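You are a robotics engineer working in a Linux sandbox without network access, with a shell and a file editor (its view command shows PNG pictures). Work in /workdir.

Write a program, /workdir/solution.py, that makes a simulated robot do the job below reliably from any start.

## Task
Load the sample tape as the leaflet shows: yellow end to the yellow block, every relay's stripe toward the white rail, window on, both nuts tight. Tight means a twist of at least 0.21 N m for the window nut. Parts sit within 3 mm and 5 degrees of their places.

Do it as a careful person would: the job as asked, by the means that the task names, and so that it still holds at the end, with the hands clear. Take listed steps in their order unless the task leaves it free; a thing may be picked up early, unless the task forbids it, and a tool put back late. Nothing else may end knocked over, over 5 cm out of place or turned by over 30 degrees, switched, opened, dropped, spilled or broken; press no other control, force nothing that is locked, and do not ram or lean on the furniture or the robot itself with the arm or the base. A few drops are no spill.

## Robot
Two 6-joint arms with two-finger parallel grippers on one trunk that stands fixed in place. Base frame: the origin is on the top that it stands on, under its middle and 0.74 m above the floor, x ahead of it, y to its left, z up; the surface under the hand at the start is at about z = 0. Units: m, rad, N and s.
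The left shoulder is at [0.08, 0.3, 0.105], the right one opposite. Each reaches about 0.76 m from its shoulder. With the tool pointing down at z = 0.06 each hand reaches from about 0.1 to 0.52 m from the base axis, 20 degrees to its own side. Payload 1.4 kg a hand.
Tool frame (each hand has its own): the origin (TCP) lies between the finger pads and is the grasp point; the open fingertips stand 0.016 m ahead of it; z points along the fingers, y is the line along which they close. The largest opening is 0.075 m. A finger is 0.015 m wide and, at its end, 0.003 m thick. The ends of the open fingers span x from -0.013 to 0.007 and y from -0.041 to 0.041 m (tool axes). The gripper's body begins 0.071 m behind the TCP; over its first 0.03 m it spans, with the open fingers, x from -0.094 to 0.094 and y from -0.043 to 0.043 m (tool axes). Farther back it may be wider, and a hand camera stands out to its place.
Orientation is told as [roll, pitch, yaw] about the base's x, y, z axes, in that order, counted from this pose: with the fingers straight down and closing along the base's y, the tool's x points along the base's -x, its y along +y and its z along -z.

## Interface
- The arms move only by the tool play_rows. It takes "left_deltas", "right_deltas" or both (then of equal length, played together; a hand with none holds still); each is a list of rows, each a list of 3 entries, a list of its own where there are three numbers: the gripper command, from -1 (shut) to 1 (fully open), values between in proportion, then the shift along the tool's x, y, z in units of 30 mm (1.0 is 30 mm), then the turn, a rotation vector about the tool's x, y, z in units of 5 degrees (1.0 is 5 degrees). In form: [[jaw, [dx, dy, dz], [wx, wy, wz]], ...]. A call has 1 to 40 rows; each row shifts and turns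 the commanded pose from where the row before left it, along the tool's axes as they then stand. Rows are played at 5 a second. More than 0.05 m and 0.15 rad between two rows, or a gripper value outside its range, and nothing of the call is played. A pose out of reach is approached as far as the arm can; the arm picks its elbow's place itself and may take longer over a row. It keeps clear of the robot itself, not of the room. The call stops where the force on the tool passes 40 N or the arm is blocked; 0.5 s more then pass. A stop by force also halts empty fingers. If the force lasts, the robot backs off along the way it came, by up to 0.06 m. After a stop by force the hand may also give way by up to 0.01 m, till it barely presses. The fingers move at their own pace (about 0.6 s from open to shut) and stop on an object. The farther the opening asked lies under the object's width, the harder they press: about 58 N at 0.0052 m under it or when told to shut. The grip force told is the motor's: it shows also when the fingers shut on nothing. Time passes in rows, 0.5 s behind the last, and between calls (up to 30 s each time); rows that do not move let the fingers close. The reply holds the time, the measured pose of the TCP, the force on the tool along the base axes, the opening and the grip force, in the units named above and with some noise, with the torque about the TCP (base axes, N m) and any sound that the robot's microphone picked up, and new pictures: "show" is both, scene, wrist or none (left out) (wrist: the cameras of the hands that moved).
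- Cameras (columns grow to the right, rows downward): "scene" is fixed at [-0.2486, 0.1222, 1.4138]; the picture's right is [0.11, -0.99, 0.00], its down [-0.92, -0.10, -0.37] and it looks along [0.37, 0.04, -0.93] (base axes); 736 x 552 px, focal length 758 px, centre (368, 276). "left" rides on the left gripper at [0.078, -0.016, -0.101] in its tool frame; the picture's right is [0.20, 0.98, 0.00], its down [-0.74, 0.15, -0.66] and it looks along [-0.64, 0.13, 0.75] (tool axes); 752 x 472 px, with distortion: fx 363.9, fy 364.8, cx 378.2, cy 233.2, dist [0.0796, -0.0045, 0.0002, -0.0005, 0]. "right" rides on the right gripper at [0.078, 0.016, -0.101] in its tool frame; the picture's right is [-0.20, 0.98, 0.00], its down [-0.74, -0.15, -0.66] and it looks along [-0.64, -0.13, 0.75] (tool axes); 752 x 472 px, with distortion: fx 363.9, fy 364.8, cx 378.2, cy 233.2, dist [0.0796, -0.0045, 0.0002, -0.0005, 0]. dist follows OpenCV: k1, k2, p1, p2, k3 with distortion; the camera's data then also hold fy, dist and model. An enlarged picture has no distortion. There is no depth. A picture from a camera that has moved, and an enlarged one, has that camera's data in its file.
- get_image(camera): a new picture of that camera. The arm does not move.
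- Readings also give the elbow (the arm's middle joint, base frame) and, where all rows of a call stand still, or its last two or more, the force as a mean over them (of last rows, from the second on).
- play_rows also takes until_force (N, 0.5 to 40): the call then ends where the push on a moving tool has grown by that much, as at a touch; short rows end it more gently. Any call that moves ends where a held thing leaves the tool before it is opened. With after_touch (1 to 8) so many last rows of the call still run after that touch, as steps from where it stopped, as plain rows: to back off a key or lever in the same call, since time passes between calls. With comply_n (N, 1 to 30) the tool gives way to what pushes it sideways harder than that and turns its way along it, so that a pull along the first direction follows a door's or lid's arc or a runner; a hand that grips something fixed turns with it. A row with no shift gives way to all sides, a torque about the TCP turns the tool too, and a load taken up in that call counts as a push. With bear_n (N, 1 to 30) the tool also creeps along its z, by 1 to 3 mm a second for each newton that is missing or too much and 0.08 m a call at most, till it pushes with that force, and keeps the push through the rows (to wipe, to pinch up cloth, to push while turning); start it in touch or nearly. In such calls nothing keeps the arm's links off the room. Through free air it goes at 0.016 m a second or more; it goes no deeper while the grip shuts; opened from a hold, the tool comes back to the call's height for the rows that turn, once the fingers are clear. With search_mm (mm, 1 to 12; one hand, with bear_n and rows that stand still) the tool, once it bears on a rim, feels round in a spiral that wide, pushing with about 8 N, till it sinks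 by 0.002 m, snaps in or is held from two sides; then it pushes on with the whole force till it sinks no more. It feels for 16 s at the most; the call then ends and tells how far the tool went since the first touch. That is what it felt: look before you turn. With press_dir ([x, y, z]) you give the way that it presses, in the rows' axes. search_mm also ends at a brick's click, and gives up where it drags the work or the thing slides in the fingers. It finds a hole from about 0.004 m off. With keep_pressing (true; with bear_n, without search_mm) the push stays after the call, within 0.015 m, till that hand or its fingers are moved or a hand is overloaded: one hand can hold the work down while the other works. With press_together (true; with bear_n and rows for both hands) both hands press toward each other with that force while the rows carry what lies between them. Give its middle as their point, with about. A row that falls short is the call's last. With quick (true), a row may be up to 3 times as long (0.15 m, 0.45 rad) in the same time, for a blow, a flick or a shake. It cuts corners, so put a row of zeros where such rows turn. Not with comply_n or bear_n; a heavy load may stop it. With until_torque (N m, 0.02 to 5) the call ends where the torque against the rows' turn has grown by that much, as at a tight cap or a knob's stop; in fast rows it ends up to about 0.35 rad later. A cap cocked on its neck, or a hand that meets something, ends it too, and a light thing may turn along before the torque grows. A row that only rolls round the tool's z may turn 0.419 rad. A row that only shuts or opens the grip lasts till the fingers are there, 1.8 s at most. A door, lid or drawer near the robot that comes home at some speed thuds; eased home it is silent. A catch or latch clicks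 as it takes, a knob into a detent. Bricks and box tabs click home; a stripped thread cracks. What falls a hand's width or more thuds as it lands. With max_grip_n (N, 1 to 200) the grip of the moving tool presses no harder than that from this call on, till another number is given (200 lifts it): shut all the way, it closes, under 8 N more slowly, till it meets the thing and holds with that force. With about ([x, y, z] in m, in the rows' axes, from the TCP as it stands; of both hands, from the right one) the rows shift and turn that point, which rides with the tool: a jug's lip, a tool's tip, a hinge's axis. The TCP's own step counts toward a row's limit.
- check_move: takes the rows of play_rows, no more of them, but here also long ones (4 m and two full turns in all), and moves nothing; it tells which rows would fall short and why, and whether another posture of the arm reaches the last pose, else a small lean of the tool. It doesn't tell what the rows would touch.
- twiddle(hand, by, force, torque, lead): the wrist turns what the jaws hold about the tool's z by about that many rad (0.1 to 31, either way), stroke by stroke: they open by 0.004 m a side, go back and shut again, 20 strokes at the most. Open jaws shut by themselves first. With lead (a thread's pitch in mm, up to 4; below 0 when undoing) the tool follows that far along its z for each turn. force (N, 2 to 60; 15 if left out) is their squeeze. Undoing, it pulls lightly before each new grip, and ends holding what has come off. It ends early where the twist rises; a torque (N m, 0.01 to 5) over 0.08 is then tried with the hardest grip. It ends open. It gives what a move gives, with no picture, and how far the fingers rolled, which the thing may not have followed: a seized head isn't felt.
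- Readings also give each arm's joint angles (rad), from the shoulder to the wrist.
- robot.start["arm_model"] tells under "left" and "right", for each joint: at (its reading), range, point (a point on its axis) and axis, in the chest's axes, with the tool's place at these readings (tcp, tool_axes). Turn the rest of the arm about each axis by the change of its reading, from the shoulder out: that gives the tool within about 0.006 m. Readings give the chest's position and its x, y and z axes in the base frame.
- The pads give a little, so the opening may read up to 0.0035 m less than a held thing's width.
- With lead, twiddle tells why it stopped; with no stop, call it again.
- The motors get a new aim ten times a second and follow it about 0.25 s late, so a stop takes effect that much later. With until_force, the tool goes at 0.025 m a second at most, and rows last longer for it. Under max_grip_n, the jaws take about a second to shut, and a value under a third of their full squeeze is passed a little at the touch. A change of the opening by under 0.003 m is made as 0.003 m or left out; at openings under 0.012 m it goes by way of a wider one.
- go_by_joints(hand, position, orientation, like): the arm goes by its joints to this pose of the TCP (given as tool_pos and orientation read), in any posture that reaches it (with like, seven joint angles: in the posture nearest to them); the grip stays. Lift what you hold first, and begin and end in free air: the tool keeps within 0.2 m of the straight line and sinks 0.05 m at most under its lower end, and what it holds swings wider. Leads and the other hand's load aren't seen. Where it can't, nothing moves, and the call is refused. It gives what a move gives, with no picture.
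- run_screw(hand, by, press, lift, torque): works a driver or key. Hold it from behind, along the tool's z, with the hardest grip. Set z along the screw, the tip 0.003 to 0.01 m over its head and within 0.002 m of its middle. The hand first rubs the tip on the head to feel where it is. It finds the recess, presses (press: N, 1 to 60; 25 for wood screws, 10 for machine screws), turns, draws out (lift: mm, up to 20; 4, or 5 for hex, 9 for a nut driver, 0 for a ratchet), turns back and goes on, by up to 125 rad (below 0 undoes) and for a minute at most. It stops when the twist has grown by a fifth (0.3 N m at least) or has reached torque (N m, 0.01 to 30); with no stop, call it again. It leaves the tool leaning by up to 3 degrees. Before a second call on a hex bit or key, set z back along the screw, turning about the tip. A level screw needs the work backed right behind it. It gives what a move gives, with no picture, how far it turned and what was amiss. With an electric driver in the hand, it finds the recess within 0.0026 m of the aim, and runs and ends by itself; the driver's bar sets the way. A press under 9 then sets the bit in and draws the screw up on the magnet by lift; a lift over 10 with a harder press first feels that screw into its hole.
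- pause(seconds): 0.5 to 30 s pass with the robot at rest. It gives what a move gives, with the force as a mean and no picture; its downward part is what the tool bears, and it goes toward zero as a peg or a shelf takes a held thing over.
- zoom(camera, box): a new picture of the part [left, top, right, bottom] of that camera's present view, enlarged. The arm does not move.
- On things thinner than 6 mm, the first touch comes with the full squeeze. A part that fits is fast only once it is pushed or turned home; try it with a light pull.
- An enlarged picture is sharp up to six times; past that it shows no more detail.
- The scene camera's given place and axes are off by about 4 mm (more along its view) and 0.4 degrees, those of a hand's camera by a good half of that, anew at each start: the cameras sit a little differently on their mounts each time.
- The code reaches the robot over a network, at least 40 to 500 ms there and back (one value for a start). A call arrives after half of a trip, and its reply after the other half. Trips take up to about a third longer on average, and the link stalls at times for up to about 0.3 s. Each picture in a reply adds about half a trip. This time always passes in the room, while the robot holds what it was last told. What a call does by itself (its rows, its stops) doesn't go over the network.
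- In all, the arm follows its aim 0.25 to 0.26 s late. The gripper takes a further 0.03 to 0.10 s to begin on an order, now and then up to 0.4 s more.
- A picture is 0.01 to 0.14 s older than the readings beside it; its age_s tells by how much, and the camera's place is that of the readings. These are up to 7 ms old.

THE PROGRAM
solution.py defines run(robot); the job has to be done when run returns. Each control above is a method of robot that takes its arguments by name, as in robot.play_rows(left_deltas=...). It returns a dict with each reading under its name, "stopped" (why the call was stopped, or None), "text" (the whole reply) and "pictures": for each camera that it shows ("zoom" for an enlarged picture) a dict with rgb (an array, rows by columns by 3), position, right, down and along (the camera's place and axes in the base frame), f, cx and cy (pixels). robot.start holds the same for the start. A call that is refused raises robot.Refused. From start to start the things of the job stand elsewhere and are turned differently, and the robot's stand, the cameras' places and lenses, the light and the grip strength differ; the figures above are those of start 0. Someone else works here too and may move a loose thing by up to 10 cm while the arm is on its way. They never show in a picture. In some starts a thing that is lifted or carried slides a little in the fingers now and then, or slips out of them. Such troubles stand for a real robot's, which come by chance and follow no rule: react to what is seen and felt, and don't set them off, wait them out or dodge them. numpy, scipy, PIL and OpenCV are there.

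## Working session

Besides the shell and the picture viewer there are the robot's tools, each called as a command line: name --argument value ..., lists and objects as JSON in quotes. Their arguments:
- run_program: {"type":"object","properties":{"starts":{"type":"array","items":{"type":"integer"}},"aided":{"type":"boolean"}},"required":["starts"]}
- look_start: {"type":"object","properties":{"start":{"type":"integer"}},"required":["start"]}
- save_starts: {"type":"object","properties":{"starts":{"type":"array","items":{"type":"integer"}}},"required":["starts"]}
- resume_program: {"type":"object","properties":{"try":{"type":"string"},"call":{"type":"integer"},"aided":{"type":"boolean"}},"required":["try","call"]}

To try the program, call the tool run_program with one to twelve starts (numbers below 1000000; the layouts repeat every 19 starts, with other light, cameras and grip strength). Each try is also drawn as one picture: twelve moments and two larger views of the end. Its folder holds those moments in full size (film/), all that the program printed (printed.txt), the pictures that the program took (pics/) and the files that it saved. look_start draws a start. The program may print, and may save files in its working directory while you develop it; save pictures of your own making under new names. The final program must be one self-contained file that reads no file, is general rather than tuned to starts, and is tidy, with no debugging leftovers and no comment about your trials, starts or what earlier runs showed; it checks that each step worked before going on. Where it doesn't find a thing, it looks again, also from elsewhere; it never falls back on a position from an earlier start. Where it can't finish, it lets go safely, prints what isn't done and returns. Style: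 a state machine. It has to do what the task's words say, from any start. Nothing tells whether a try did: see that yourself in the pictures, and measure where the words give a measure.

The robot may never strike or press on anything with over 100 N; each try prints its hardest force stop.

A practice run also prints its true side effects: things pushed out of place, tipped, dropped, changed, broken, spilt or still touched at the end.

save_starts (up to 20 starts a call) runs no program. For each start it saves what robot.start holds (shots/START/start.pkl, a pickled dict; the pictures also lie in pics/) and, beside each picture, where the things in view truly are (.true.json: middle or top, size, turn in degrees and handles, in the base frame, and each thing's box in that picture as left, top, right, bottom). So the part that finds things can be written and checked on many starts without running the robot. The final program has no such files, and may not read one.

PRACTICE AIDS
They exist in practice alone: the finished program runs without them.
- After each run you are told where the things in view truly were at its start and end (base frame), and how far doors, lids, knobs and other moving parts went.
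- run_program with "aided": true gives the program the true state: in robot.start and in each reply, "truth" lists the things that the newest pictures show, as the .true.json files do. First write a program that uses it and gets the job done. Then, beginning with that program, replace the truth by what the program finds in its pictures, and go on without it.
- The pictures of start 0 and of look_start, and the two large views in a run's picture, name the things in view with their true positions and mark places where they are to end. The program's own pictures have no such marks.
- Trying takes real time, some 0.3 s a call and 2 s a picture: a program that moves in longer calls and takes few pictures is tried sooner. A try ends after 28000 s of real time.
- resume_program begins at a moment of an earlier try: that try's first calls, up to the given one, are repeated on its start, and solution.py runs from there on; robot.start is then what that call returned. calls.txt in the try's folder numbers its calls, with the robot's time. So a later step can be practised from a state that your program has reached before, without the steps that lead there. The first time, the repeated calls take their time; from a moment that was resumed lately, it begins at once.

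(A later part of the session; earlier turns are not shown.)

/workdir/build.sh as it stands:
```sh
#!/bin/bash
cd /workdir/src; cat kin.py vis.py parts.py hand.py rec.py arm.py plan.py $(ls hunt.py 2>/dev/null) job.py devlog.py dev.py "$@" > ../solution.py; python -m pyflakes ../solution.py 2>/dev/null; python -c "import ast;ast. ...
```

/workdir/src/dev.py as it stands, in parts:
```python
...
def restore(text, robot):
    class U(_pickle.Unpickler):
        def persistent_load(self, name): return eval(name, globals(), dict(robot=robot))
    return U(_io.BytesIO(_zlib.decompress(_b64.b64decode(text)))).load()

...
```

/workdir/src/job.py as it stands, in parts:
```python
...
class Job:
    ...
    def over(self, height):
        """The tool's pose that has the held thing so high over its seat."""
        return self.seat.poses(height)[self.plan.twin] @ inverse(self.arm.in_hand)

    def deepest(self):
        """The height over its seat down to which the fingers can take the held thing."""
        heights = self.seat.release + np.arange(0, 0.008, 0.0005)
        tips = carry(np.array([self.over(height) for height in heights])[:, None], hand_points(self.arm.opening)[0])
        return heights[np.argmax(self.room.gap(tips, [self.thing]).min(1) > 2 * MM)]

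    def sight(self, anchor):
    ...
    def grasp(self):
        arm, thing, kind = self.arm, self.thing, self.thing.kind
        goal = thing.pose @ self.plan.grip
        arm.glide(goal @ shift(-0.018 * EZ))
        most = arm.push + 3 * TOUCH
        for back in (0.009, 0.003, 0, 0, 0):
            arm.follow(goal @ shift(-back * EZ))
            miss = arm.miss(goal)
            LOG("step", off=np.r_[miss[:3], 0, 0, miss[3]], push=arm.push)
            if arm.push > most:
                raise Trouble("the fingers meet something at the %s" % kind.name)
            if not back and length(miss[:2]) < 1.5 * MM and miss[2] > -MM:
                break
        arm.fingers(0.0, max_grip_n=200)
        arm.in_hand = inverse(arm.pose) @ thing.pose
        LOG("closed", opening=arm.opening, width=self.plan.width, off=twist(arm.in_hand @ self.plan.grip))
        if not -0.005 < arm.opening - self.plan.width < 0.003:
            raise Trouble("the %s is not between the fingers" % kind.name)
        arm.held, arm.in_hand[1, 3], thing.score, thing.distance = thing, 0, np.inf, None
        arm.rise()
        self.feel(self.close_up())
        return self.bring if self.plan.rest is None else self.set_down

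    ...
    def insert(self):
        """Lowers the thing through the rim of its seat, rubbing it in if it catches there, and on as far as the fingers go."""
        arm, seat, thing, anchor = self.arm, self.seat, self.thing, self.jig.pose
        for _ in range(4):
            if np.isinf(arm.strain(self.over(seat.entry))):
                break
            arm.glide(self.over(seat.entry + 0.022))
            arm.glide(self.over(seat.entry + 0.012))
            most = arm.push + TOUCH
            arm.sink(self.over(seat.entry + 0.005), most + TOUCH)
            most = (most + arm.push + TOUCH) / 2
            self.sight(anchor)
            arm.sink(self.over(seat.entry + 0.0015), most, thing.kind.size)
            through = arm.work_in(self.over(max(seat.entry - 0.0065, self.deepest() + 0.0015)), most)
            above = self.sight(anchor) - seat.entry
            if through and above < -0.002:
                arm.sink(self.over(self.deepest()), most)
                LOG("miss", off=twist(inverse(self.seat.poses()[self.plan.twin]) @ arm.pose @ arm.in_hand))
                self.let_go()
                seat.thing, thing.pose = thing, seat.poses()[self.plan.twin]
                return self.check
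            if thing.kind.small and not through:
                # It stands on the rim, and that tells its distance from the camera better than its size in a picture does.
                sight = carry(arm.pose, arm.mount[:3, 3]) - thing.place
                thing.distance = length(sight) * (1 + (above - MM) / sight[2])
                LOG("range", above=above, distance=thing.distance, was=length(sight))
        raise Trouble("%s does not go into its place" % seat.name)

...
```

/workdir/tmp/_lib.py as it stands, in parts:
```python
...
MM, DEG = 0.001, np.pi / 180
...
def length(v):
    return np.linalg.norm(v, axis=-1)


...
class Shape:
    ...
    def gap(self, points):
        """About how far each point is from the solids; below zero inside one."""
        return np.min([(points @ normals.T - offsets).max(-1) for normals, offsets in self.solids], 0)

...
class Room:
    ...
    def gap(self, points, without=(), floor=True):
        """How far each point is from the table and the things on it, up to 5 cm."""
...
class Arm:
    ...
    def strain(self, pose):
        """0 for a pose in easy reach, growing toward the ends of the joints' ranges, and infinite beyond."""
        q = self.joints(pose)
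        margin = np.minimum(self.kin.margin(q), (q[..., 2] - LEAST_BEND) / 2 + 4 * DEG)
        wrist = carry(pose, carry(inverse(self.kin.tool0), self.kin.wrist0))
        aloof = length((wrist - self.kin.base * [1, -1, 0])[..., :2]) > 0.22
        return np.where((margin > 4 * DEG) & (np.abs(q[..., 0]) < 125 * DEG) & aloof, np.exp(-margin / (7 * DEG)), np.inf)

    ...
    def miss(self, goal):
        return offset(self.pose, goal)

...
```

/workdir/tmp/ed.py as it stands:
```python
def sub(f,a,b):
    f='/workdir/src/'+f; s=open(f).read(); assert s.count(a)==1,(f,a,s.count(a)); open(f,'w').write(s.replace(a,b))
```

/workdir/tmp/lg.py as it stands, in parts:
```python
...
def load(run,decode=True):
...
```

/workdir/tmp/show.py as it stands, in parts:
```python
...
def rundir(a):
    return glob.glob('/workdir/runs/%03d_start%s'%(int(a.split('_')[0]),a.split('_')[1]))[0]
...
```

```bash
cd /workdir/tmp; cat > e32.py <<'EOF'
from ed import sub
sub('job.py','''        heights = self.seat.release + np.arange(0, 0.008, 0.0005)
''','''        heights = np.arange(self.seat.release, self.seat.entry, 0.0005)
''')
sub('job.py','''        return heights[np.argmax(self.room.gap(tips, [self.thing]).min(1) > 2 * MM)]
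''','''        return heights[self.room.gap(tips, [self.thing]).min(1) > 2 * MM].min(initial=self.seat.entry)
''')
sub('job.py','''            if np.isinf(arm.strain(self.over(seat.entry))):
                break
''','''            if np.isinf(arm.strain(self.over(seat.entry))) or self.deepest() > seat.entry - 0.003:
                break
''')
sub('job.py','''for back in (0.009, 0.003, 0, 0, 0):''','''for back in (0.009, 0.003, 0, 0, 0, 0):''')
sub('job.py','''length(miss[:2]) < 1.5 * MM and miss[2] > -MM:''','''length(miss[:2]) < 1.5 * MM and -MM < miss[2] < 3.5 * MM:''')
EOF
python e32.py; cd ..; ./build.sh x2.py; cd tmp; cat > d1.py <<'EOF'
"""deepest() at every insert state of logged runs"""
from snap import *
for a in sys.argv[1:]:
    out=[]
    for nm,kw,r in load(rundir(a)):
        if nm=='note' and kw['what']=='snapshot' and kw['name']=='insert':
            job=restore(kw['text'],None); out.append('%s%.1f/%.1f'%(job.thing.kind.name[0],job.deepest()*1000,job.seat.entry*1000-3))
    print(a,' '.join(out))
EOF
cat snap.py; python d1.py 23_30 23_31 23_32 23_33 23_34 23_35 22_21 22_24 22_25 22_27
```

```text
"""job=snap('19_29',call) : the job object at the last snapshot before that call"""
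from lg import *
from show import rundir
G=lib('kin','vis','parts','hand','rec','arm','plan','hunt','job','devlog','dev'); globals().update(G)
import _lib
_lib.LOG=lambda what,**kw: None
def snap(run,call):
    s=[kw for n,kw,r in load(rundir(run)) if n=='note' and kw['what']=='snapshot' and kw['call']<=call and kw['text']][-1]
    print('snapshot',s['call'],s['name']); return restore(s['text'],None)
23_30 s0.0/17.0 r12.8/16.5 r14.8/16.5 r13.3/16.5 r12.8/16.5 r19.5/16.5 r11.8/16.5 r11.8/16.5 r12.3/16.5 r12.3/16.5 w0.0/18.0 n9.5/13.0 n9.5/13.0
23_31 s0.0/17.0 r12.3/16.5 r12.8/16.5 r12.8/16.5 r11.8/16.5 r12.3/16.5 r12.8/16.5 r12.8/16.5 r12.3/16.5 w0.0/18.0 n9.5/13.0 n9.5/13.0
23_32 s0.0/17.0 r11.8/16.5 r11.8/16.5 r12.3/16.5 r11.8/16.5 r18.8/16.5 r13.8/16.5 r13.3/16.5 r12.3/16.5 r14.8/16.5 w0.0/18.0 n9.5/13.0 n9.5/13.0
23_33 s0.0/17.0 r11.8/16.5 r11.8/16.5 r13.3/16.5 r14.3/16.5 r14.8/16.5 r12.3/16.5 r12.8/16.5 r14.8/16.5 w0.0/18.0 n9.5/13.0 n9.5/13.0
23_34 s0.0/17.0 r12.3/16.5 r12.8/16.5 r13.8/16.5 r11.8/16.5 r11.8/16.5 r12.3/16.5 r14.8/16.5 r13.3/16.5 w0.0/18.0 n9.5/13.0 n9.5/13.0
23_35 s0.0/17.0 r13.3/16.5 r11.8/16.5 r12.8/16.5 r12.3/16.5 r11.8/16.5 r14.8/16.5 r12.3/16.5 r12.3/16.5 w0.0/18.0 n9.5/13.0 n9.5/13.0
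22_21 s0.0/17.0 r11.8/16.5 r11.8/16.5 r14.8/16.5 r11.8/16.5 r13.3/16.5 r12.8/16.5 r12.3/16.5 r12.3/16.5 w0.0/18.0 n9.5/13.0 n9.5/13.0
22_24 s0.0/17.0 r13.8/16.5 r12.8/16.5 r14.8/16.5 r11.8/16.5 r15.3/16.5 r11.8/16.5 r11.8/16.5 r11.8/16.5 w0.0/18.0 n9.5/13.0 n9.5/13.0
22_25 s0.0/17.0 r11.8/16.5 r14.3/16.5 r13.3/16.5 r12.3/16.5 r13.3/16.5 r12.3/16.5 r14.8/16.5 r12.8/16.5 w0.0/18.0 n9.5/13.0 n9.5/13.0
22_27 s0.0/17.0 r13.8/16.5 r11.8/16.5 r11.8/16.5 r11.8/16.5 r11.8/16.5 r13.8/16.5 r11.8/16.5 r11.8/16.5 w0.0/18.0 n9.5/13.0 n9.5/13.0
```

run_program --starts '[37,61,66,38,39,41]' --aided false

```text
start 37: the program ran to its end; ended at 1816 s after 1320 calls; force stops 0; side effects: none; picture: runs/024_start37/film.png
truly, at the start (base frame, m): tape jig middle [0.314, 0.226, 0.029], turned -97.0 degrees; carrier strip middle [0.191, 0.486, 0.019], turned 27.0 degrees; relay middle [0.423, 0.174, 0.009], turned 171.0 degrees; relay middle [0.22, -0.057, 0.017], turned 43.0 degrees; relay middle [0.314, -0.239, 0.008], turned -58.0 degrees; relay middle [0.285, -0.179, 0.017], turned -6.0 degrees; relay middle [0.215, 0.168, 0.009], turned 56.0 degrees; relay middle [0.355, -0.047, 0.017], turned -96.0 degrees; relay middle [0.355, -0.113, 0.017], turned -168.0 degrees; relay middle [0.553, -0.147, 0.009], turned -64.0 degrees; jig window middle [0.291, 0.621, 0.021], turned 173.0 degrees; window nut middle [0.428, -0.18, 0.017], turned 75.0 degrees; window nut middle [0.517, -0.101, 0.009], turned -3.0 degrees; leaflet middle [0.601, 0.21, 0.133], turned -93.0 degrees; relay kit board middle [0.345, -0.08, 0.004], turned -90.0 degrees; window kit board middle [0.311, 0.546, 0.004], turned -97.0 degrees
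truly, at the end (base frame, m): tape jig middle [0.314, 0.226, 0.029], turned -97.0 degrees; carrier strip middle [0.313, 0.215, 0.027], turned -97.0 degrees; relay middle [0.32, 0.274, 0.027], turned -97.0 degrees; relay middle [0.314, 0.227, 0.028], turned -97.0 degrees; relay middle [0.314, -0.239, 0.008], turned -58.0 degrees; relay middle [0.164, 0.065, 0.009], turned -150.0 degrees; relay middle [0.324, 0.299, 0.027], turned -97.0 degrees; relay middle [0.317, 0.25, 0.028], turned -97.0 degrees; relay middle [0.312, 0.203, 0.028], turned -97.0 degrees; relay middle [0.553, -0.147, 0.009], turned -64.0 degrees; jig window middle [0.291, 0.621, 0.021], turned 173.0 degrees; window nut middle [0.428, -0.18, 0.017], turned 75.0 degrees; window nut middle [0.517, -0.101, 0.009], turned -3.0 degrees; window kit board middle [0.311, 0.546, 0.004], turned -97.0 degrees; leaflet middle [0.601, 0.21, 0.133], turned -93.0 degrees; relay kit board middle [0.345, -0.08, 0.004], turned -90.0 degrees
Trying again after this: relay 5 does not sit in its place
Trying again after this: the fingers meet something at the relay
Trying again after this: relay 5 does not go into its place
Trying again after this: relay 5 does not go into its place
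Trying again after this: relay 5 does not go into its place
Trying again after this: relay 5 does not go into its place
Trying again after this: relay 5 does not go into its place
Trying again after this: relay 5 does not go into its place
Trying again after this: relay 5 does not go into its place
Trying again after this: relay 5 does not go into its place
Trying again after this: relay 5 does not go into its place
Trying again after this: relay 5 does not go into its place
Trying again after this: relay 5 does not go into its place
Trying again after this: relay 5 does not go into its place
Trying again after this: relay 5 does not go into its place
Not done: relay 5, relay 6, relay 7, relay 8, the window, the nut at the yellow block, the nut at the black block.

start 61: the program ran to its end; ended at 1215 s after 810 calls; force stops 0; side effects: none; picture: runs/024_start61/film.png
truly, at the start (base frame, m): tape jig middle [0.29, 0.23, 0.029], turned -90.0 degrees; carrier strip middle [0.172, 0.461, 0.019], turned 164.0 degrees; relay middle [0.077, 0.05, 0.009], turned -128.0 degrees; relay middle [0.229, -0.106, 0.017], turned -108.0 degrees; relay middle [0.246, -0.043, 0.017], turned -180.0 degrees; relay middle [0.285, -0.179, 0.017], turned -6.0 degrees; relay middle [0.404, 0.331, 0.009], turned -21.0 degrees; relay middle [0.355, -0.047, 0.017], turned -96.0 degrees; relay middle [0.355, -0.113, 0.017], turned -168.0 degrees; relay middle [0.386, -0.208, 0.017], turned 59.0 degrees; jig window middle [0.399, 0.575, 0.021], turned -105.0 degrees; window nut middle [0.406, -0.087, 0.017], turned -147.0 degrees; window nut middle [0.59, -0.088, 0.009], turned 102.0 degrees; leaflet middle [0.601, 0.22, 0.133], turned -94.0 degrees;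 relay kit board middle [0.345, -0.08, 0.004], turned -90.0 degrees; window kit board middle [0.308, 0.559, 0.004], turned -96.0 degrees
truly, at the end (base frame, m): tape jig middle [0.29, 0.23, 0.029], turned -90.0 degrees; carrier strip middle [0.29, 0.23, 0.027], turned -90.0 degrees; relay middle [0.29, 0.266, 0.027], turned -90.0 degrees; relay middle [0.29, 0.218, 0.027], turned -92.0 degrees; relay middle [0.29, 0.29, 0.027], turned -90.0 degrees; relay middle [0.29, 0.17, 0.027], turned -90.0 degrees; relay middle [0.291, 0.313, 0.027], turned -90.0 degrees; relay middle [0.29, 0.242, 0.027], turned -90.0 degrees; relay middle [0.29, 0.194, 0.027], turned -90.0 degrees; relay middle [0.29, 0.146, 0.027], turned -89.0 degrees; jig window middle [0.29, 0.23, 0.05], turned -90.0 degrees; window nut middle [0.29, 0.352, 0.051], turned -1.0 degrees; window nut middle [0.29, 0.108, 0.051], turned -29.0 degrees; window kit board middle [0.308, 0.559, 0.004], turned -96.0 degrees; leaflet middle [0.601, 0.22, 0.133], turned -94.0 degrees; relay kit board middle [0.345, -0.08, 0.004], turned -90.0 degrees
The tape is loaded, the window is on and both nuts are tight.

start 66: the program ran to its end; ended at 1524 s after 812 calls; force stops 0; side effects: none; picture: runs/024_start66/film.png
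truly, at the start (base frame, m): tape jig middle [0.219, 0.177, 0.029], turned -96.0 degrees; carrier strip middle [0.189, 0.5, 0.019], turned -111.0 degrees; relay middle [0.317, 0.184, 0.009], turned 25.0 degrees; relay middle [0.383, -0.255, 0.017], turned 92.0 degrees; relay middle [0.447, -0.049, 0.008], turned 41.0 degrees; relay middle [0.235, -0.229, 0.017], turned -6.0 degrees; relay middle [0.262, 0.005, 0.017], turned -72.0 degrees; relay middle [0.305, -0.097, 0.017], turned -96.0 degrees; relay middle [0.305, -0.163, 0.017], turned -168.0 degrees; relay middle [0.48, -0.105, 0.009], turned -66.0 degrees; jig window middle [0.343, 0.496, 0.021], turned -91.0 degrees; window nut middle [0.283, -0.217, 0.017], turned -101.0 degrees; window nut middle [0.349, -0.299, 0.009], turned 166.0 degrees; leaflet middle [0.55, 0.18, 0.133], turned -90.0 degrees; relay kit board middle [0.295, -0.13, 0.004], turned -90.0 degrees; window kit board middle [0.303, 0.496, 0.004], turned -91.0 degrees
truly, at the end (base frame, m): tape jig middle [0.219, 0.177, 0.029], turned -96.0 degrees; carrier strip middle [0.219, 0.176, 0.027], turned -96.0 degrees; relay middle [0.227, 0.26, 0.027], turned -95.0 degrees; relay middle [0.211, 0.092, 0.027], turned -97.0 degrees; relay middle [0.22, 0.189, 0.027], turned -95.0 degrees; relay middle [0.214, 0.117, 0.027], turned -96.0 degrees; relay middle [0.225, 0.236, 0.027], turned -95.0 degrees; relay middle [0.223, 0.213, 0.027], turned -94.0 degrees; relay middle [0.218, 0.164, 0.027], turned -96.0 degrees; relay middle [0.216, 0.141, 0.027], turned -95.0 degrees; jig window middle [0.219, 0.177, 0.05], turned -96.0 degrees; window nut middle [0.232, 0.298, 0.051], turned -179.0 degrees; window nut middle [0.207, 0.055, 0.051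], turned -155.0 degrees; window kit board middle [0.303, 0.496, 0.004], turned -91.0 degrees; relay kit board middle [0.295, -0.13, 0.004], turned -90.0 degrees; leaflet middle [0.55, 0.18, 0.133], turned -90.0 degrees
Trying again after this: left arm: stopped in row 21 (left hand): the held thing left the tool; the commanded pose is now the measured one
Trying again after this: the relay is not seen in the fingers
The tape is loaded, the window is on and both nuts are tight.

start 38: the program ran to its end; ended at 1138 s after 751 calls; force stops 0; side effects: none; picture: runs/024_start38/film.png
truly, at the start (base frame, m): tape jig middle [0.289, 0.244, 0.029], turned -88.0 degrees; carrier strip middle [0.194, 0.507, 0.017], turned -171.0 degrees; relay middle [0.452, 0.246, 0.009], turned 6.0 degrees; relay middle [0.462, 0.1, 0.009], turned 103.0 degrees; relay middle [0.409, -0.258, 0.009], turned -9.0 degrees; relay middle [0.297, -0.176, 0.017], turned -4.0 degrees; relay middle [0.224, 0.07, 0.014], turned -2.0 degrees; relay middle [0.363, -0.042, 0.017], turned -94.0 degrees; relay middle [0.365, -0.108, 0.017], turned -166.0 degrees; relay middle [0.471, -0.015, 0.017], turned 173.0 degrees; jig window middle [0.261, 0.612, 0.021], turned 7.0 degrees; window nut middle [0.464, 0.193, 0.009], turned 117.0 degrees; window nut middle [0.291, -0.296, 0.009], turned -154.0 degrees; leaflet middle [0.607, 0.222, 0.133], turned -91.0 degrees; relay kit board middle [0.354, -0.075, 0.004], turned -88.0 degrees; window kit board middle [0.351, 0.543, 0.004], turned -88.0 degrees
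truly, at the end (base frame, m): tape jig middle [0.289, 0.244, 0.029], turned -88.0 degrees; carrier strip middle [0.289, 0.243, 0.027], turned -88.0 degrees; relay middle [0.286, 0.327, 0.027], turned -88.0 degrees; relay middle [0.288, 0.28, 0.027], turned -88.0 degrees; relay middle [0.292, 0.159, 0.027], turned -88.0 degrees; relay middle [0.29, 0.184, 0.027], turned -88.0 degrees; relay middle [0.287, 0.304, 0.027], turned -88.0 degrees; relay middle [0.288, 0.255, 0.027], turned -88.0 degrees; relay middle [0.29, 0.207, 0.027], turned -88.0 degrees; relay middle [0.289, 0.231, 0.027], turned -88.0 degrees; jig window middle [0.289, 0.243, 0.05], turned -88.0 degrees; window nut middle [0.284, 0.366, 0.051], turned -164.0 degrees; window nut middle [0.293, 0.122, 0.051], turned -16.0 degrees; window kit board middle [0.351, 0.543, 0.004], turned -88.0 degrees; leaflet middle [0.607, 0.222, 0.133], turned -91.0 degrees; relay kit board middle [0.354, -0.075, 0.004], turned -88.0 degrees
Trying again after this: left arm: stopped in row 16 (left hand): the held thing left the tool; the commanded pose is now the measured one
The tape is loaded, the window is on and both nuts are tight.

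start 39: the program ran to its end; ended at 1684 s after 909 calls; force stops 0; side effects: none; picture: runs/024_start39/film.png
truly, at the start (base frame, m): tape jig middle [0.269, 0.095, 0.029], turned -90.0 degrees; carrier strip middle [0.236, 0.422, 0.019], turned -118.0 degrees; relay middle [0.365, -0.04, 0.009], turned 109.0 degrees; relay middle [0.532, -0.188, 0.009], turned -49.0 degrees; relay middle [0.379, -0.403, 0.009], turned -162.0 degrees; relay middle [0.285, -0.329, 0.017], turned -6.0 degrees; relay middle [0.396, 0.006, 0.009], turned 51.0 degrees; relay middle [0.355, -0.197, 0.017], turned -96.0 degrees; relay middle [0.355, -0.263, 0.017], turned -168.0 degrees; jig window middle [0.422, 0.352, 0.021], turned -90.0 degrees; window nut middle [0.226, -0.286, 0.017], turned -9.0 degrees; window nut middle [0.186, -0.197, 0.009], turned -71.0 degrees; relay kit board middle [0.345, -0.23, 0.004], turned -90.0 degrees; window kit board middle [0.351, 0.39, 0.004], turned -90.0 degrees; leaflet middle [0.615, 0.081, 0.133], turned -90.0 degrees; anti-static t-shirt middle [0.602, 0.523, 0.044], its own corners (two of the hem, then the upper outer ends) [[0.508, 0.514, 0.004], [0.613, 0.542, 0.002], [0.521, 0.393, 0.012], [0.532, 0.582, 0.001]], the middle of its top edge [0.712, 0.49, 0.005], 12% lying open
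truly, at the end (base frame, m): tape jig middle [0.269, 0.095, 0.029], turned -90.0 degrees; carrier strip middle [0.269, 0.095, 0.027], turned -90.0 degrees; relay middle [0.269, 0.155, 0.027], turned -91.0 degrees; relay middle [0.269, 0.083, 0.027], turned -90.0 degrees; relay middle [0.269, 0.035, 0.027], turned -89.0 degrees; relay middle [0.269, 0.058, 0.027], turned -90.0 degrees; relay middle [0.268, 0.179, 0.027], turned -90.0 degrees; relay middle [0.269, 0.131, 0.027], turned -90.0 degrees; relay middle [0.269, 0.107, 0.027], turned -91.0 degrees; relay middle [0.27, 0.011, 0.027], turned -90.0 degrees; jig window middle [0.269, 0.094, 0.05], turned -90.0 degrees; window nut middle [0.269, -0.027, 0.051], turned 66.0 degrees; window nut middle [0.269, 0.217, 0.051], turned -79.0 degrees; window kit board middle [0.351, 0.39, 0.004], turned -90.0 degrees; relay kit board middle [0.345, -0.23, 0.004], turned -90.0 degrees; anti-static t-shirt middle [0.602, 0.523, 0.044], its own corners (two of the hem, then the upper outer ends) [[0.508, 0.514, 0.004], [0.613, 0.542, 0.002], [0.521, 0.393, 0.012], [0.532, 0.582, 0.001]], the middle of its top edge [0.712, 0.49, 0.005], 12% lying open
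Trying again after this: left arm: stopped in row 5 (left hand): the held thing left the tool; the commanded pose is now the measured one
Trying again after this: left arm: stopped in row 6 (left hand): the held thing left the tool; the commanded pose is now the measured one
The tape is loaded, the window is on and both nuts are tight.

start 41: the program ran to its end; ended at 1338 s after 766 calls; force stops 0; side effects: none; picture: runs/024_start41/film.png
truly, at the start (base frame, m): tape jig middle [0.262, 0.131, 0.029], turned -108.0 degrees; carrier strip middle [0.434, 0.533, 0.019], turned -97.0 degrees; relay middle [0.384, 0.251, 0.009], turned -75.0 degrees; relay middle [0.189, -0.231, 0.013], turned 88.0 degrees; relay middle [0.474, -0.166, 0.013], turned -122.0 degrees; relay middle [0.267, -0.272, 0.017], turned -8.0 degrees; relay middle [0.385, -0.082, 0.017], turned 120.0 degrees; relay middle [0.342, -0.143, 0.017], turned -98.0 degrees; relay middle [0.34, -0.209, 0.017], turned -170.0 degrees; relay middle [0.209, -0.124, 0.017], turned -90.0 degrees; jig window middle [0.187, 0.464, 0.018], turned 85.0 degrees; window nut middle [0.462, 0.084, 0.009], turned -47.0 degrees; window nut middle [0.248, -0.323, 0.012], turned 100.0 degrees; relay kit board middle [0.331, -0.175, 0.004], turned -92.0 degrees; window kit board middle [0.341, 0.474, 0.004], turned -88.0 degrees; leaflet middle [0.605, 0.097, 0.133], turned -90.0 degrees
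truly, at the end (base frame, m): tape jig middle [0.262, 0.131, 0.029], turned -108.0 degrees; carrier strip middle [0.261, 0.132, 0.027], turned -108.0 degrees; relay middle [0.287, 0.211, 0.027], turned -108.0 degrees; relay middle [0.244, 0.075, 0.027], turned -107.0 degrees; relay middle [0.25, 0.097, 0.027], turned -109.0 degrees; relay middle [0.236, 0.051, 0.027], turned -107.0 degrees; relay middle [0.28, 0.188, 0.027], turned -108.0 degrees; relay middle [0.265, 0.143, 0.027], turned -108.0 degrees; relay middle [0.257, 0.12, 0.027], turned -109.0 degrees; relay middle [0.273, 0.166, 0.027], turned -108.0 degrees; jig window middle [0.262, 0.132, 0.05], turned -107.0 degrees; window nut middle [0.299, 0.248, 0.051], turned -26.0 degrees; window nut middle [0.224, 0.015, 0.051], turned -22.0 degrees; window kit board middle [0.341, 0.474, 0.004], turned -88.0 degrees; relay kit board middle [0.331, -0.175, 0.004], turned -92.0 degrees; anti-static t-shirt middle [0.602, 0.573, 0.044], its own corners (two of the hem, then the upper outer ends) [[0.508, 0.564, 0.004], [0.613, 0.592, 0.002], [0.521, 0.443, 0.012], [0.532, 0.632, 0.001]], the middle of its top edge [0.712, 0.54, 0.005], 12% lying open
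Trying again after this: right arm: stopped in row 27 (right hand): the held thing left the tool; the commanded pose is now the measured one
Trying again after this: left arm: stopped in row 18 (left hand): the held thing left the tool; the commanded pose is now the measured one
The tape is loaded, the window is on and both nuts are tight.
```

```bash
cd /workdir/tmp; python show.py 24_37 > /tmp/s.txt; grep -n "trouble" /tmp/s.txt | head -4; n=$(grep -n "trouble" /tmp/s.txt | head -1 | cut -d: -f1); sed -n "$((n-92)),$((n+50))p" /tmp/s.txt | cut -c1-140
```

```text
322:302 461s trouble relay 5 does not sit in its place
334:312 481s trouble the fingers meet something at the relay
469:405 609s trouble relay 5 does not go into its place
590:480 707s trouble relay 5 does not go into its place
229 374s  RELAY (223 -56 18 y44 t0) score=0.79 inspect
229 374s  approach
229 374s plan left choice=(0, 2, 0) cost=0.42 rest=None
232 386s  RELAY (226 -57 22 y43 t1) score=0.79 approach
232 386s  grasp
234 388s step off[0.7 -1.5 -6.0|0.0 0.0 0.1] push=1.00
235 389s step off[0.2 -0.6 -4.1|0.0 0.0 0.2] push=0.00
236 390s step off[-0.8 1.6 -0.5|0.0 0.0 0.2] push=0.40
237 390s step off[-0.2 0.5 1.2|0.0 0.0 0.1] push=-0.60
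238 391s closed opening=22.9 width=24.0 off[-0.2 -0.7 -1.3|0.4 0.2 -0.2]
240 393s  RELAY (226 -54 49 y43 t1) score=0.86 held off[1.3 -0.3 -1.5|0.3 0.7 -0.3]
240 393s  bring
242 400s  RELAY (271 238 80 y-98 t1) score=0.84 held off[0.3 -0.2 0.0|0.3 0.9 -0.2]
243 400s  FILLED_JIG (320 222 -0 y-97 t0) score=0.66 wide
243 400s  STRIP (320 222 16 y-97 t0) score=0.87 pockets off[0.0 0.1 16.0|0.0 -0.0 0.0]
243 400s  insert
245 403s step off[-1.6 0.6 -11.7|0.0 0.0 0.6] push=1.00
246 404s step off[1.9 0.3 -3.9|0.0 0.0 0.0] push=1.10
247 405s step off[0.1 0.5 -2.8|0.0 0.0 0.0] push=1.00
248 406s step off[0.0 0.1 -0.7|0.0 0.0 0.0] push=0.80
249 406s  RELAY (322 233 52 y-97 t1) score=0.89 held off[0.4 -0.2 -0.0|0.2 0.1 -0.1]
249 406s  FILLED_JIG (319 221 -0 y-97 t1) score=0.65 site off[0.5 -0.7 -0.1|-0.3 -0.2 -0.3]
249 406s  STRIP (319 221 16 y-97 t1) score=0.86 pockets off[0.0 0.0 16.0|0.0 -0.0 0.0]
249 406s miss off[-0.3 0.5 25.4|0.3 0.7 0.3]
249 406s step off[-0.4 0.0 -4.4|0.0 0.0 -0.3] push=0.80
250 407s step off[0.1 -1.2 -0.5|0.0 0.0 -0.3] push=-0.80
251 407s step off[0.2 -0.5 0.3|0.0 0.0 -0.3] push=2.10
251 407s step off[0.1 -0.5 -7.4|0.0 0.0 -0.3] push=2.10
252 408s step off[-1.0 -0.2 -5.2|0.0 0.0 -0.0] push=0.70
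253 409s step off[-0.4 -0.2 -2.7|0.0 0.0 -0.0] push=-0.10
254 410s step off[-0.0 -0.1 -0.5|0.0 0.0 -0.0] push=0.40
255 410s  RELAY (321 233 40 y-97 t1) score=0.88 held off[0.2 -0.2 0.3|0.1 0.3 -0.2]
255 410s  FILLED_JIG (319 221 -0 y-97 t1) score=0.59 site off[0.4 -0.8 -0.3|-0.3 -0.1 -0.1]
255 410s  STRIP (319 221 16 y-97 t1) score=0.80 pockets off[0.0 0.2 16.0|0.0 -0.1 -0.2]
255 410s miss off[-0.4 0.0 13.6|0.2 0.2 0.0]
255 410s step off[-0.0 -0.3 -1.8|0.0 0.0 -0.0] push=0.40
256 411s step off[0.3 0.2 0.4|0.0 0.0 0.1] push=-0.10
256 411s miss off[0.2 -0.2 11.4|0.2 0.2 -0.1]
258 413s  check
260 415s  FILLED_JIG (319 222 -0 y-97 t1) score=0.65 wide
260 415s  STRIP (319 222 16 y-97 t0) score=0.84 pockets off[0.0 0.0 16.0|0.0 -0.1 -0.0]
261 415s  RELAY (321 234 29 y-97 t1) score=0.91 check off[0.5 -0.0 2.6|-0.3 0.4 -0.3] right_way=True
261 415s  choose
261 415s  inspect
264 420s  RELAY (356 -112 14 y-168 t1) score=0.81 inspect
264 420s  approach
264 420s plan left choice=(0, 1, 22) cost=0.64 rest=None
267 430s  RELAY (359 -114 19 y-168 t1) score=0.79 approach
267 430s  grasp
269 432s step off[1.9 -7.7 -6.0|0.0 0.0 0.2] push=-0.80
270 433s step off[-0.8 -2.1 -2.6|0.0 0.0 0.2] push=-0.30
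271 434s step off[-0.3 0.7 -0.1|0.0 0.0 0.3] push=0.40
272 435s closed opening=14.8 width=15.0 off[1.1 -0.4 -0.3|-0.3 -0.3 -0.3]
274 436s  RELAY (356 -110 40 y-169 t1) score=0.85 held off[1.0 -0.1 0.0|0.0 -0.8 0.1]
274 436s  bring
276 440s  RELAY (366 202 78 y-98 t1) score=0.83 held off[1.2 -0.1 -0.3|0.1 -1.0 0.2]
277 440s  FILLED_JIG (319 222 -1 y-97 t0) score=0.66 wide
277 440s  STRIP (320 222 15 y-96 t0) score=0.89 pockets off[0.0 0.7 16.0|0.0 -0.1 0.3]
277 440s  insert
279 442s step off[-0.2 0.0 -8.4|0.0 0.0 0.6] push=1.30
280 443s step off[-0.1 0.1 -6.2|0.0 0.0 -0.1] push=0.50
281 444s step off[0.4 -0.5 -2.2|0.0 0.0 -0.2] push=1.80
282 445s step off[-0.6 -0.4 -1.3|0.0 0.0 -0.3] push=1.20
283 446s step off[0.5 -0.4 1.6|0.0 0.0 -0.2] push=0.70
284 446s  RELAY (319 211 48 y-96 t0) score=0.84 held off[1.1 -0.0 -0.1|0.2 -1.0 0.1]
284 446s  FILLED_JIG (319 220 0 y-97 t0) score=0.62 site off[2.0 -0.3 1.5|0.3 -0.5 -0.2]
284 446s  STRIP (319 221 16 y-97 t0) score=0.85 pockets off[0.0 -0.0 16.0|0.0 -0.0 -0.0]
284 446s miss off[-1.9 1.2 21.2|-0.2 0.4 0.7]
284 446s step off[-1.5 -1.5 -0.3|0.0 0.0 -0.7] push=0.70
285 446s step off[-0.6 -1.0 0.4|0.0 0.0 -0.2] push=0.80
286 447s step off[0.7 0.2 2.9|0.0 0.0 0.3] push=0.90
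286 447s step off[0.7 0.2 -4.8|0.0 0.0 0.3] push=0.90
287 448s step off[0.1 0.4 -4.1|0.0 0.0 0.2] push=0.50
288 449s step off[-0.0 0.2 -2.1|0.0 0.0 0.2] push=0.70
289 450s step off[-0.5 -0.1 0.0|0.0 0.0 0.1] push=-0.30
290 450s  RELAY (317 209 40 y-97 t0) score=0.82 held off[1.3 -0.1 -0.3|0.1 -0.9 0.1]
290 450s  FILLED_JIG (319 221 0 y-97 t0) score=0.53 site off[1.5 -0.2 1.2|0.3 -0.3 0.3]
290 450s  STRIP (319 221 16 y-97 t0) score=0.78 pockets off[0.0 -0.1 16.0|0.0 -0.1 -0.1]
290 450s miss off[0.2 0.0 13.7|-0.0 -0.1 -0.4]
290 450s step off[-0.0 0.1 -1.9|0.0 0.0 0.4] push=-0.30
291 451s step off[-0.1 0.9 -0.2|0.0 0.0 0.2] push=0.20
291 451s miss off[1.0 0.3 12.1|0.2 -0.2 -0.2]
293 453s  check
295 455s  FILLED_JIG (320 225 0 y-97 t0) score=0.59 wide
295 455s  STRIP (320 226 16 y-97 t0) score=0.63 pockets off[-1.2 0.6 16.0|0.0 -0.1 0.2]
296 455s  RELAY (317 208 30 y-97 t1) score=0.66 check off[6.5 -1.8 3.2|0.6 -1.2 -0.3] right_way=True
298 458s  FILLED_JIG (318 226 0 y-98 t0) score=0.64 wide
298 458s  STRIP (319 227 16 y-97 t1) score=0.61 pockets off[-1.8 0.5 16.0|0.0 -0.1 0.2]
299 458s  RELAY (315 208 30 y-98 t1) score=0.90 check off[8.0 -1.7 3.2|0.4 -0.2 -0.3] right_way=True
301 461s  FILLED_JIG (318 226 1 y-97 t1) score=0.60 wide
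301 461s  STRIP (319 228 17 y-97 t1) score=0.60 pockets off[-1.9 0.2 16.0|0.0 -0.1 0.1]
302 461s  RELAY (316 209 30 y-97 t2) score=0.46 check off[7.3 -0.8 2.2|0.3 -1.1 -0.2] right_way=True
302 461s trouble relay 5 does not sit in its place
302 461s  recover
304 463s  choose
304 463s  inspect
306 468s  RELAY (316 207 31 y-98 t0) score=0.86 inspect
306 468s  approach
306 468s plan left choice=(0, 2, 0) cost=0.54 rest=None
308 477s  RELAY (318 208 30 y-97 t0) score=0.83 approach
308 477s  grasp
310 479s step off[-0.2 -0.3 -8.6|0.0 0.0 0.2] push=0.80
311 480s step off[0.2 -0.4 -5.9|0.0 0.0 -0.2] push=4.10
312 481s step off[0.3 -0.1 -5.6|0.0 0.0 -0.2] push=9.70
312 481s trouble the fingers meet something at the relay
312 481s  recover
315 486s  choose
315 486s  inspect
318 490s  RELAY (285 -178 16 y-6 t1) score=0.80 inspect
318 490s  approach
318 490s plan right choice=(1, 1, 0) cost=1.93 rest(170 -60 9 y-120 t0)
320 498s  RELAY (290 -179 17 y-5 t0) score=0.80 approach
320 498s  grasp
322 500s step off[-0.3 -0.1 -10.3|0.0 0.0 0.1] push=0.70
323 501s step off[0.1 -0.4 -2.8|0.0 0.0 -0.1] push=0.00
324 502s step off[0.1 -0.2 0.2|0.0 0.0 -0.1] push=0.60
325 503s closed opening=14.8 width=15.0 off[-0.1 0.2 -0.2|-0.1 0.5 0.3]
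327 504s  RELAY (288 -179 47 y-5 t1) score=0.89 held off[0.4 -0.0 0.4|-0.1 0.3 0.1]
327 504s  set_down
329 510s step off[-1.5 -0.4 -24.5|0.0 0.0 -0.2] push=1.10
330 511s step off[-0.2 0.0 -12.6|0.0 0.0 -0.3] push=0.90
331 512s step off[-0.1 -0.1 -7.2|0.0 0.0 -0.1] push=4.10
332 513s step off[0.2 -0.4 -7.1|0.0 0.0 0.2] push=7.00
334 516s  inspect
336 518s  RELAY (170 -60 13 y-120 t0) score=0.87 inspect
336 518s  approach
336 518s plan left choice=(0, 1, 23) cost=0.32 rest=None
339 526s  RELAY (171 -63 13 y-121 t1) score=0.87 approach
339 526s  grasp
341 528s step off[1.1 0.3 -8.2|0.0 0.0 0.1] push=0.20
342 529s step off[-0.2 -0.6 -2.7|0.0 0.0 0.1] push=0.50
343 530s step off[0.2 -0.5 -0.4|0.0 0.0 0.1] push=0.80
344 531s closed opening=14.8 width=15.0 off[-0.6 -0.6 -0.7|-0.3 0.5 0.1]
346 532s  RELAY (170 -60 39 y-121 t0) score=0.80 held off[-1.0 -0.2 -0.7|-0.3 0.2 -0.1]
346 532s  bring
348 537s  RELAY (366 209 83 y-97 t1) score=0.88 held off[-0.9 -0.2 -0.9|-0.2 0.3 -0.1]
349 537s  FILLED_JIG (319 226 -0 y-97 t0) score=0.76 wide
349 537s  STRIP (320 228 16 y-97 t0) score=0.62 pockets off[-1.9 -0.1 16.0|0.0 -0.1 0.1]
349 537s  insert
351 540s step off[1.0 -0.5 -7.8|0.0 0.0 0.3] push=1.10
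352 540s step off[-0.9 -0.1 -6.2|0.0 0.0 0.0] push=0.10
353 541s step off[1.0 -0.3 -3.0|0.0 0.0 0.1] push=1.10
354 542s step off[-0.3 0.6 -1.6|0.0 0.0 0.0] push=1.20
```

```bash
cd /workdir/tmp; python - <<'EOF'
from show import *
n=0
for nm,kw,r in load(rundir('24_37')):
    if nm in('note','start'): continue
    n+=1
    if 289<=n<=295 and 'left_tool_pos' in r:
        rows=kw.get('left_deltas',[])
        print(n,nm,len(rows),r['time'],np.round(np.array(r['left_tool_pos'])*1000,1),np.round(np.degrees(r['left_orientation']),1),r['left_contact_force'],r['left_opening'],r['stopped'],'ound' in r['text'])
        if n in(292,293,294):
            for row in rows[:6]: print('     ',round(row[0],2),np.round(np.array(row[1])*30,1),np.round(np.array(row[2])*5,1))
EOF
python show.py -p 24_37 284,290,295,296,298,299 3 .68
```

```text
289 play_rows 1 449.6 [ 306.8  211.8   56.6] [ -0.6 -27.3  -8.5] [-0.8, -1.1, -0.3] 0.0148 None False
291 play_rows 1 450.6 [ 306.9  211.    54.9] [ -0.7 -27.4  -8.3] [0.0, -0.3, 0.2] 0.0148 None False
292 play_rows 1 451.9 [ 306.   211.4   53.9] [ -0.7 -27.3  -8.2] [0.4, -0.5, 0.7] 0.0238 None False
      -0.37 [ 0.  0.  0.] [ 0.  0.  0.]
293 play_rows 4 453.2 [ 303.7  212.6   82.9] [ -0.5 -26.6  -8.3] [0.2, 0.5, -2.0] 0.0238 None False
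      -0.37 [-4.   0.  -8.1] [ 0.1 -0.   0.1]
      -0.37 [-4.   0.  -8.1] [ 0.1 -0.   0.1]
      -0.37 [-4.  -0.  -8.1] [ 0.1 -0.   0.1]
      -0.37 [-4.  -0.  -8.1] [ 0.1 -0.   0.1]
294 play_rows 6 455.2 [ 311.4  227.6   96. ] [-14.4  -3.9 -21.2] [-2.0, -0.8, -0.2] 0.0748 None False
      1.0 [-0.2  3.4 -0.4] [ 2.2  5.8  2.8]
      1.0 [-0.6  3.3 -1. ] [ 2.9  5.5  2.4]
      1.0 [-1.   3.3 -1.6] [ 3.5  5.   1.9]
      1.0 [-1.5  3.3 -2.2] [ 4.2  4.4  1.5]
      1.0 [-2.1  3.3 -2.9] [ 4.7  3.8  1.2]
      1.0 [ 0.  0.  0.] [ 0.  0.  0.]
```

View /workdir/tmp/a.png

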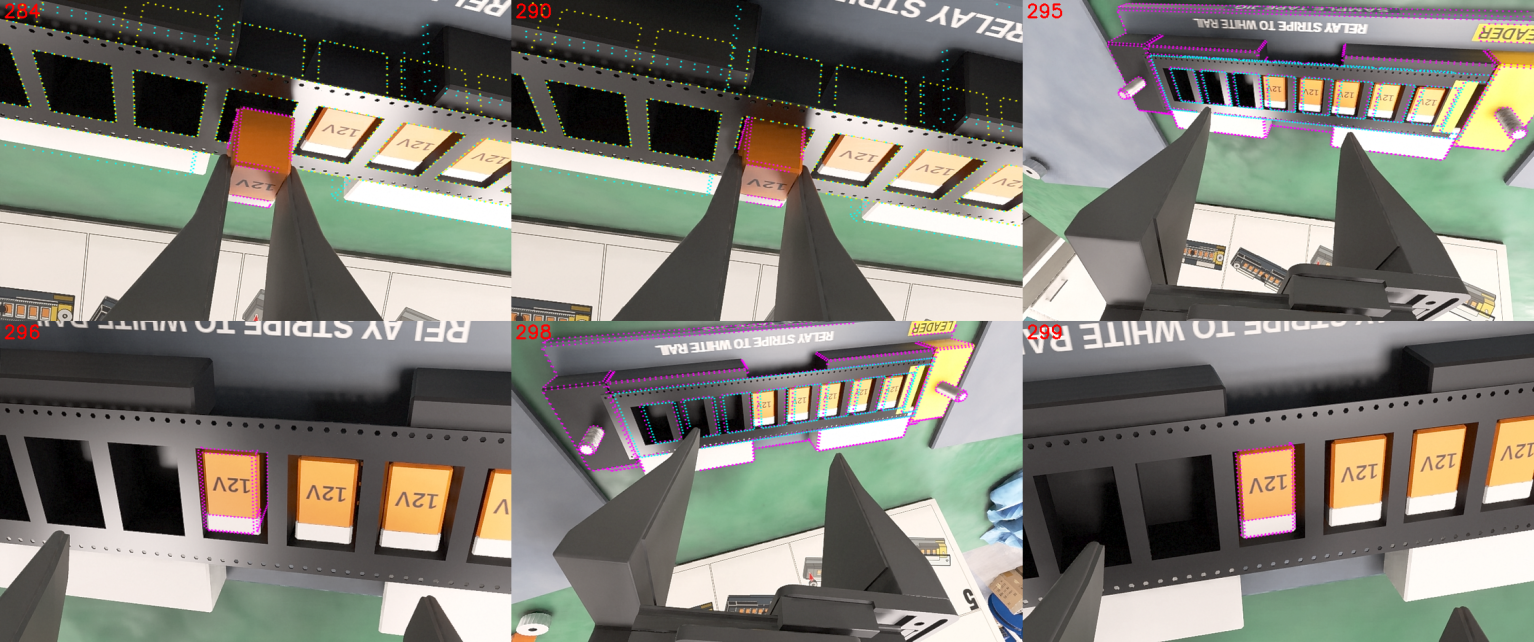

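```bash
cd /workdir/tmp; python show.py 24_37 84 200 | grep -v " step off\| inspect\| approach\|choose\| grasp\| bring" | cut -c1-130 | head -70; python show.py -p 24_37 99,106,112,113,127,146 3 .68
```

```text
86 198s closed opening=42.9 width=44.0 off[-0.3 0.0 -0.3|0.2 -0.0 -0.2]
88 200s  STRIP (195 484 38 y27 t1) score=0.94 held off[-0.3 0.1 -0.2|0.2 -0.1 0.1]
90 205s  STRIP (370 220 74 y-97 t1) score=0.96 held off[-0.4 0.1 -0.2|0.2 -0.1 0.1]
91 205s  JIG (318 225 0 y-97 t0) score=0.58 wide
91 205s  insert
97 210s  STRIP (317 225 42 y-97 t0) score=0.95 held off[-0.4 0.1 -0.2|0.3 -0.1 0.1]
97 210s  JIG (319 225 0 y-97 t0) score=0.62 site off[-0.1 0.3 -0.0|-0.0 0.0 0.0]
97 210s miss off[0.2 -1.2 25.7|-0.2 -0.1 -0.0]
103 215s rub radius=0.00
104 218s rub radius=0.01
106 222s  STRIP (320 226 26 y-97 t1) score=0.94 held off[-0.5 0.1 -0.3|0.3 0.6 0.1]
106 222s  JIG (319 225 0 y-97 t0) score=0.70 site off[-0.2 0.5 0.0|-0.0 -0.0 0.1]
106 222s miss off[-1.1 0.5 10.4|-0.3 1.0 0.0]
112 227s miss off[0.2 0.3 0.6|0.2 0.2 0.0]
114 229s  check
116 230s  JIG (319 226 1 y-97 t0) score=0.65 wide
117 230s  STRIP (318 225 17 y-97 t1) score=0.84 check off[1.4 -0.6 0.3|-0.3 -0.6 -0.0] right_way=True
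119 233s plan left choice=(0, 2, 0) cost=0.31 rest=None
126 240s closed opening=22.9 width=24.0 off[0.1 0.6 -0.1|0.2 -0.1 0.1]
128 242s  RELAY (217 170 42 y56 t1) score=0.88 held off[0.1 -0.2 0.0|0.2 -0.5 0.1]
130 250s  RELAY (279 318 78 y-97 t0) score=0.85 held off[-0.5 -0.2 0.9|0.2 -0.3 0.1]
131 250s  FILLED_JIG (318 226 1 y-97 t1) score=0.72 wide
131 250s  STRIP (319 226 17 y-97 t1) score=0.78 pockets off[0.1 0.0 16.0|-0.0 -0.0 0.1]
131 250s  insert
138 256s  RELAY (329 309 53 y-97 t0) score=0.88 held off[-0.3 -0.2 0.6|0.1 -0.1 0.1]
138 256s  FILLED_JIG (319 225 1 y-97 t1) score=0.50 site off[1.1 0.4 -0.2|-0.0 -0.0 -0.1]
138 256s  STRIP (319 225 17 y-97 t1) score=0.63 pockets off[0.0 -0.1 16.0|-0.0 -0.0 0.1]
138 256s miss off[-0.8 -0.6 24.8|0.2 -0.2 0.2]
144 260s  RELAY (329 307 41 y-97 t0) score=0.89 held off[-0.3 -0.2 0.5|0.1 0.3 0.0]
144 260s  FILLED_JIG (319 225 1 y-97 t0) score=0.50 site off[1.1 1.2 -0.5|0.4 -0.1 0.2]
144 260s  STRIP (319 224 17 y-97 t0) score=0.75 pockets off[0.4 0.0 15.9|-0.0 -0.0 0.1]
144 260s miss off[0.4 -0.4 14.1|-0.1 -0.4 -0.1]
145 261s miss off[-0.3 -0.5 10.5|0.2 -0.2 -0.2]
147 264s  check
149 267s  FILLED_JIG (319 226 1 y-97 t0) score=0.69 wide
149 267s  STRIP (319 226 16 y-97 t0) score=0.86 pockets off[0.1 -0.1 15.9|-0.0 -0.0 -0.1]
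150 267s  RELAY (330 309 28 y-97 t0) score=0.83 check off[-0.4 0.6 0.8|-0.1 -0.3 0.4] right_way=True
152 269s plan left choice=(0, 1, 23) cost=0.39 rest=None
159 282s closed opening=14.8 width=15.0 off[0.0 0.3 0.0|0.7 -0.3 0.0]
161 283s  RELAY (424 174 35 y171 t2) score=0.85 held off[-0.1 -0.1 0.4|0.8 -0.5 -0.1]
163 287s  RELAY (377 276 79 y-98 t0) score=0.83 held off[-0.2 -0.0 0.6|0.7 -0.9 -0.0]
164 287s  FILLED_JIG (320 226 -1 y-97 t0) score=0.77 wide
164 287s  STRIP (319 225 15 y-97 t0) score=0.92 pockets off[0.8 -0.2 15.9|-0.0 -0.0 0.2]
164 287s  insert
171 293s  RELAY (326 285 51 y-97 t0) score=0.80 held off[0.1 -0.2 0.2|0.7 -1.1 0.0]
171 293s  FILLED_JIG (319 225 0 y-97 t0) score=0.61 site off[1.4 -1.0 0.8|-0.1 -0.1 0.2]
171 293s  STRIP (319 225 16 y-97 t0) score=0.78 pockets off[0.1 0.1 15.9|0.0 -0.0 0.1]
171 293s miss off[-0.8 0.2 24.1|0.2 -0.0 -0.1]
178 298s  RELAY (326 285 39 y-97 t1) score=0.78 held off[-0.2 -0.1 0.5|0.7 -1.0 0.0]
178 298s  FILLED_JIG (319 225 0 y-97 t0) score=0.61 site off[1.5 -0.5 1.1|0.0 -0.2 -0.0]
178 298s  STRIP (319 225 16 y-97 t0) score=0.76 pockets off[0.1 0.1 15.9|0.0 -0.0 0.1]
178 298s miss off[-0.5 -0.6 12.2|-0.2 0.1 0.2]
178 298s miss off[-0.5 -0.6 12.2|-0.2 0.1 0.2]
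180 301s  check
182 304s  FILLED_JIG (320 225 -0 y-97 t0) score=0.74 wide
182 304s  STRIP (321 225 15 y-97 t0) score=0.88 pockets off[0.0 0.5 15.9|0.0 -0.0 0.1]
183 304s  RELAY (327 283 28 y-97 t0) score=0.87 check off[0.8 -0.9 1.7|0.6 0.0 -0.2] right_way=True
185 307s plan left choice=(0, 1, 23) cost=0.37 rest=None
192 314s closed opening=14.8 width=15.0 off[-0.1 -0.3 -0.8|-0.6 0.2 0.2]
194 316s  RELAY (355 -47 46 y-96 t2) score=0.77 held off[1.0 -1.0 -3.6|-0.1 1.4 -0.4]
196 319s  RELAY (374 254 81 y-97 t1) score=0.77 held off[1.0 -0.9 -3.5|-0.0 1.4 -0.4]
197 319s  FILLED_JIG (320 226 -1 y-97 t0) score=0.77 wide
197 319s  STRIP (320 226 15 y-97 t0) score=0.79 pockets off[-0.1 0.6 15.9|0.0 -0.0 0.2]
197 319s  insert
```

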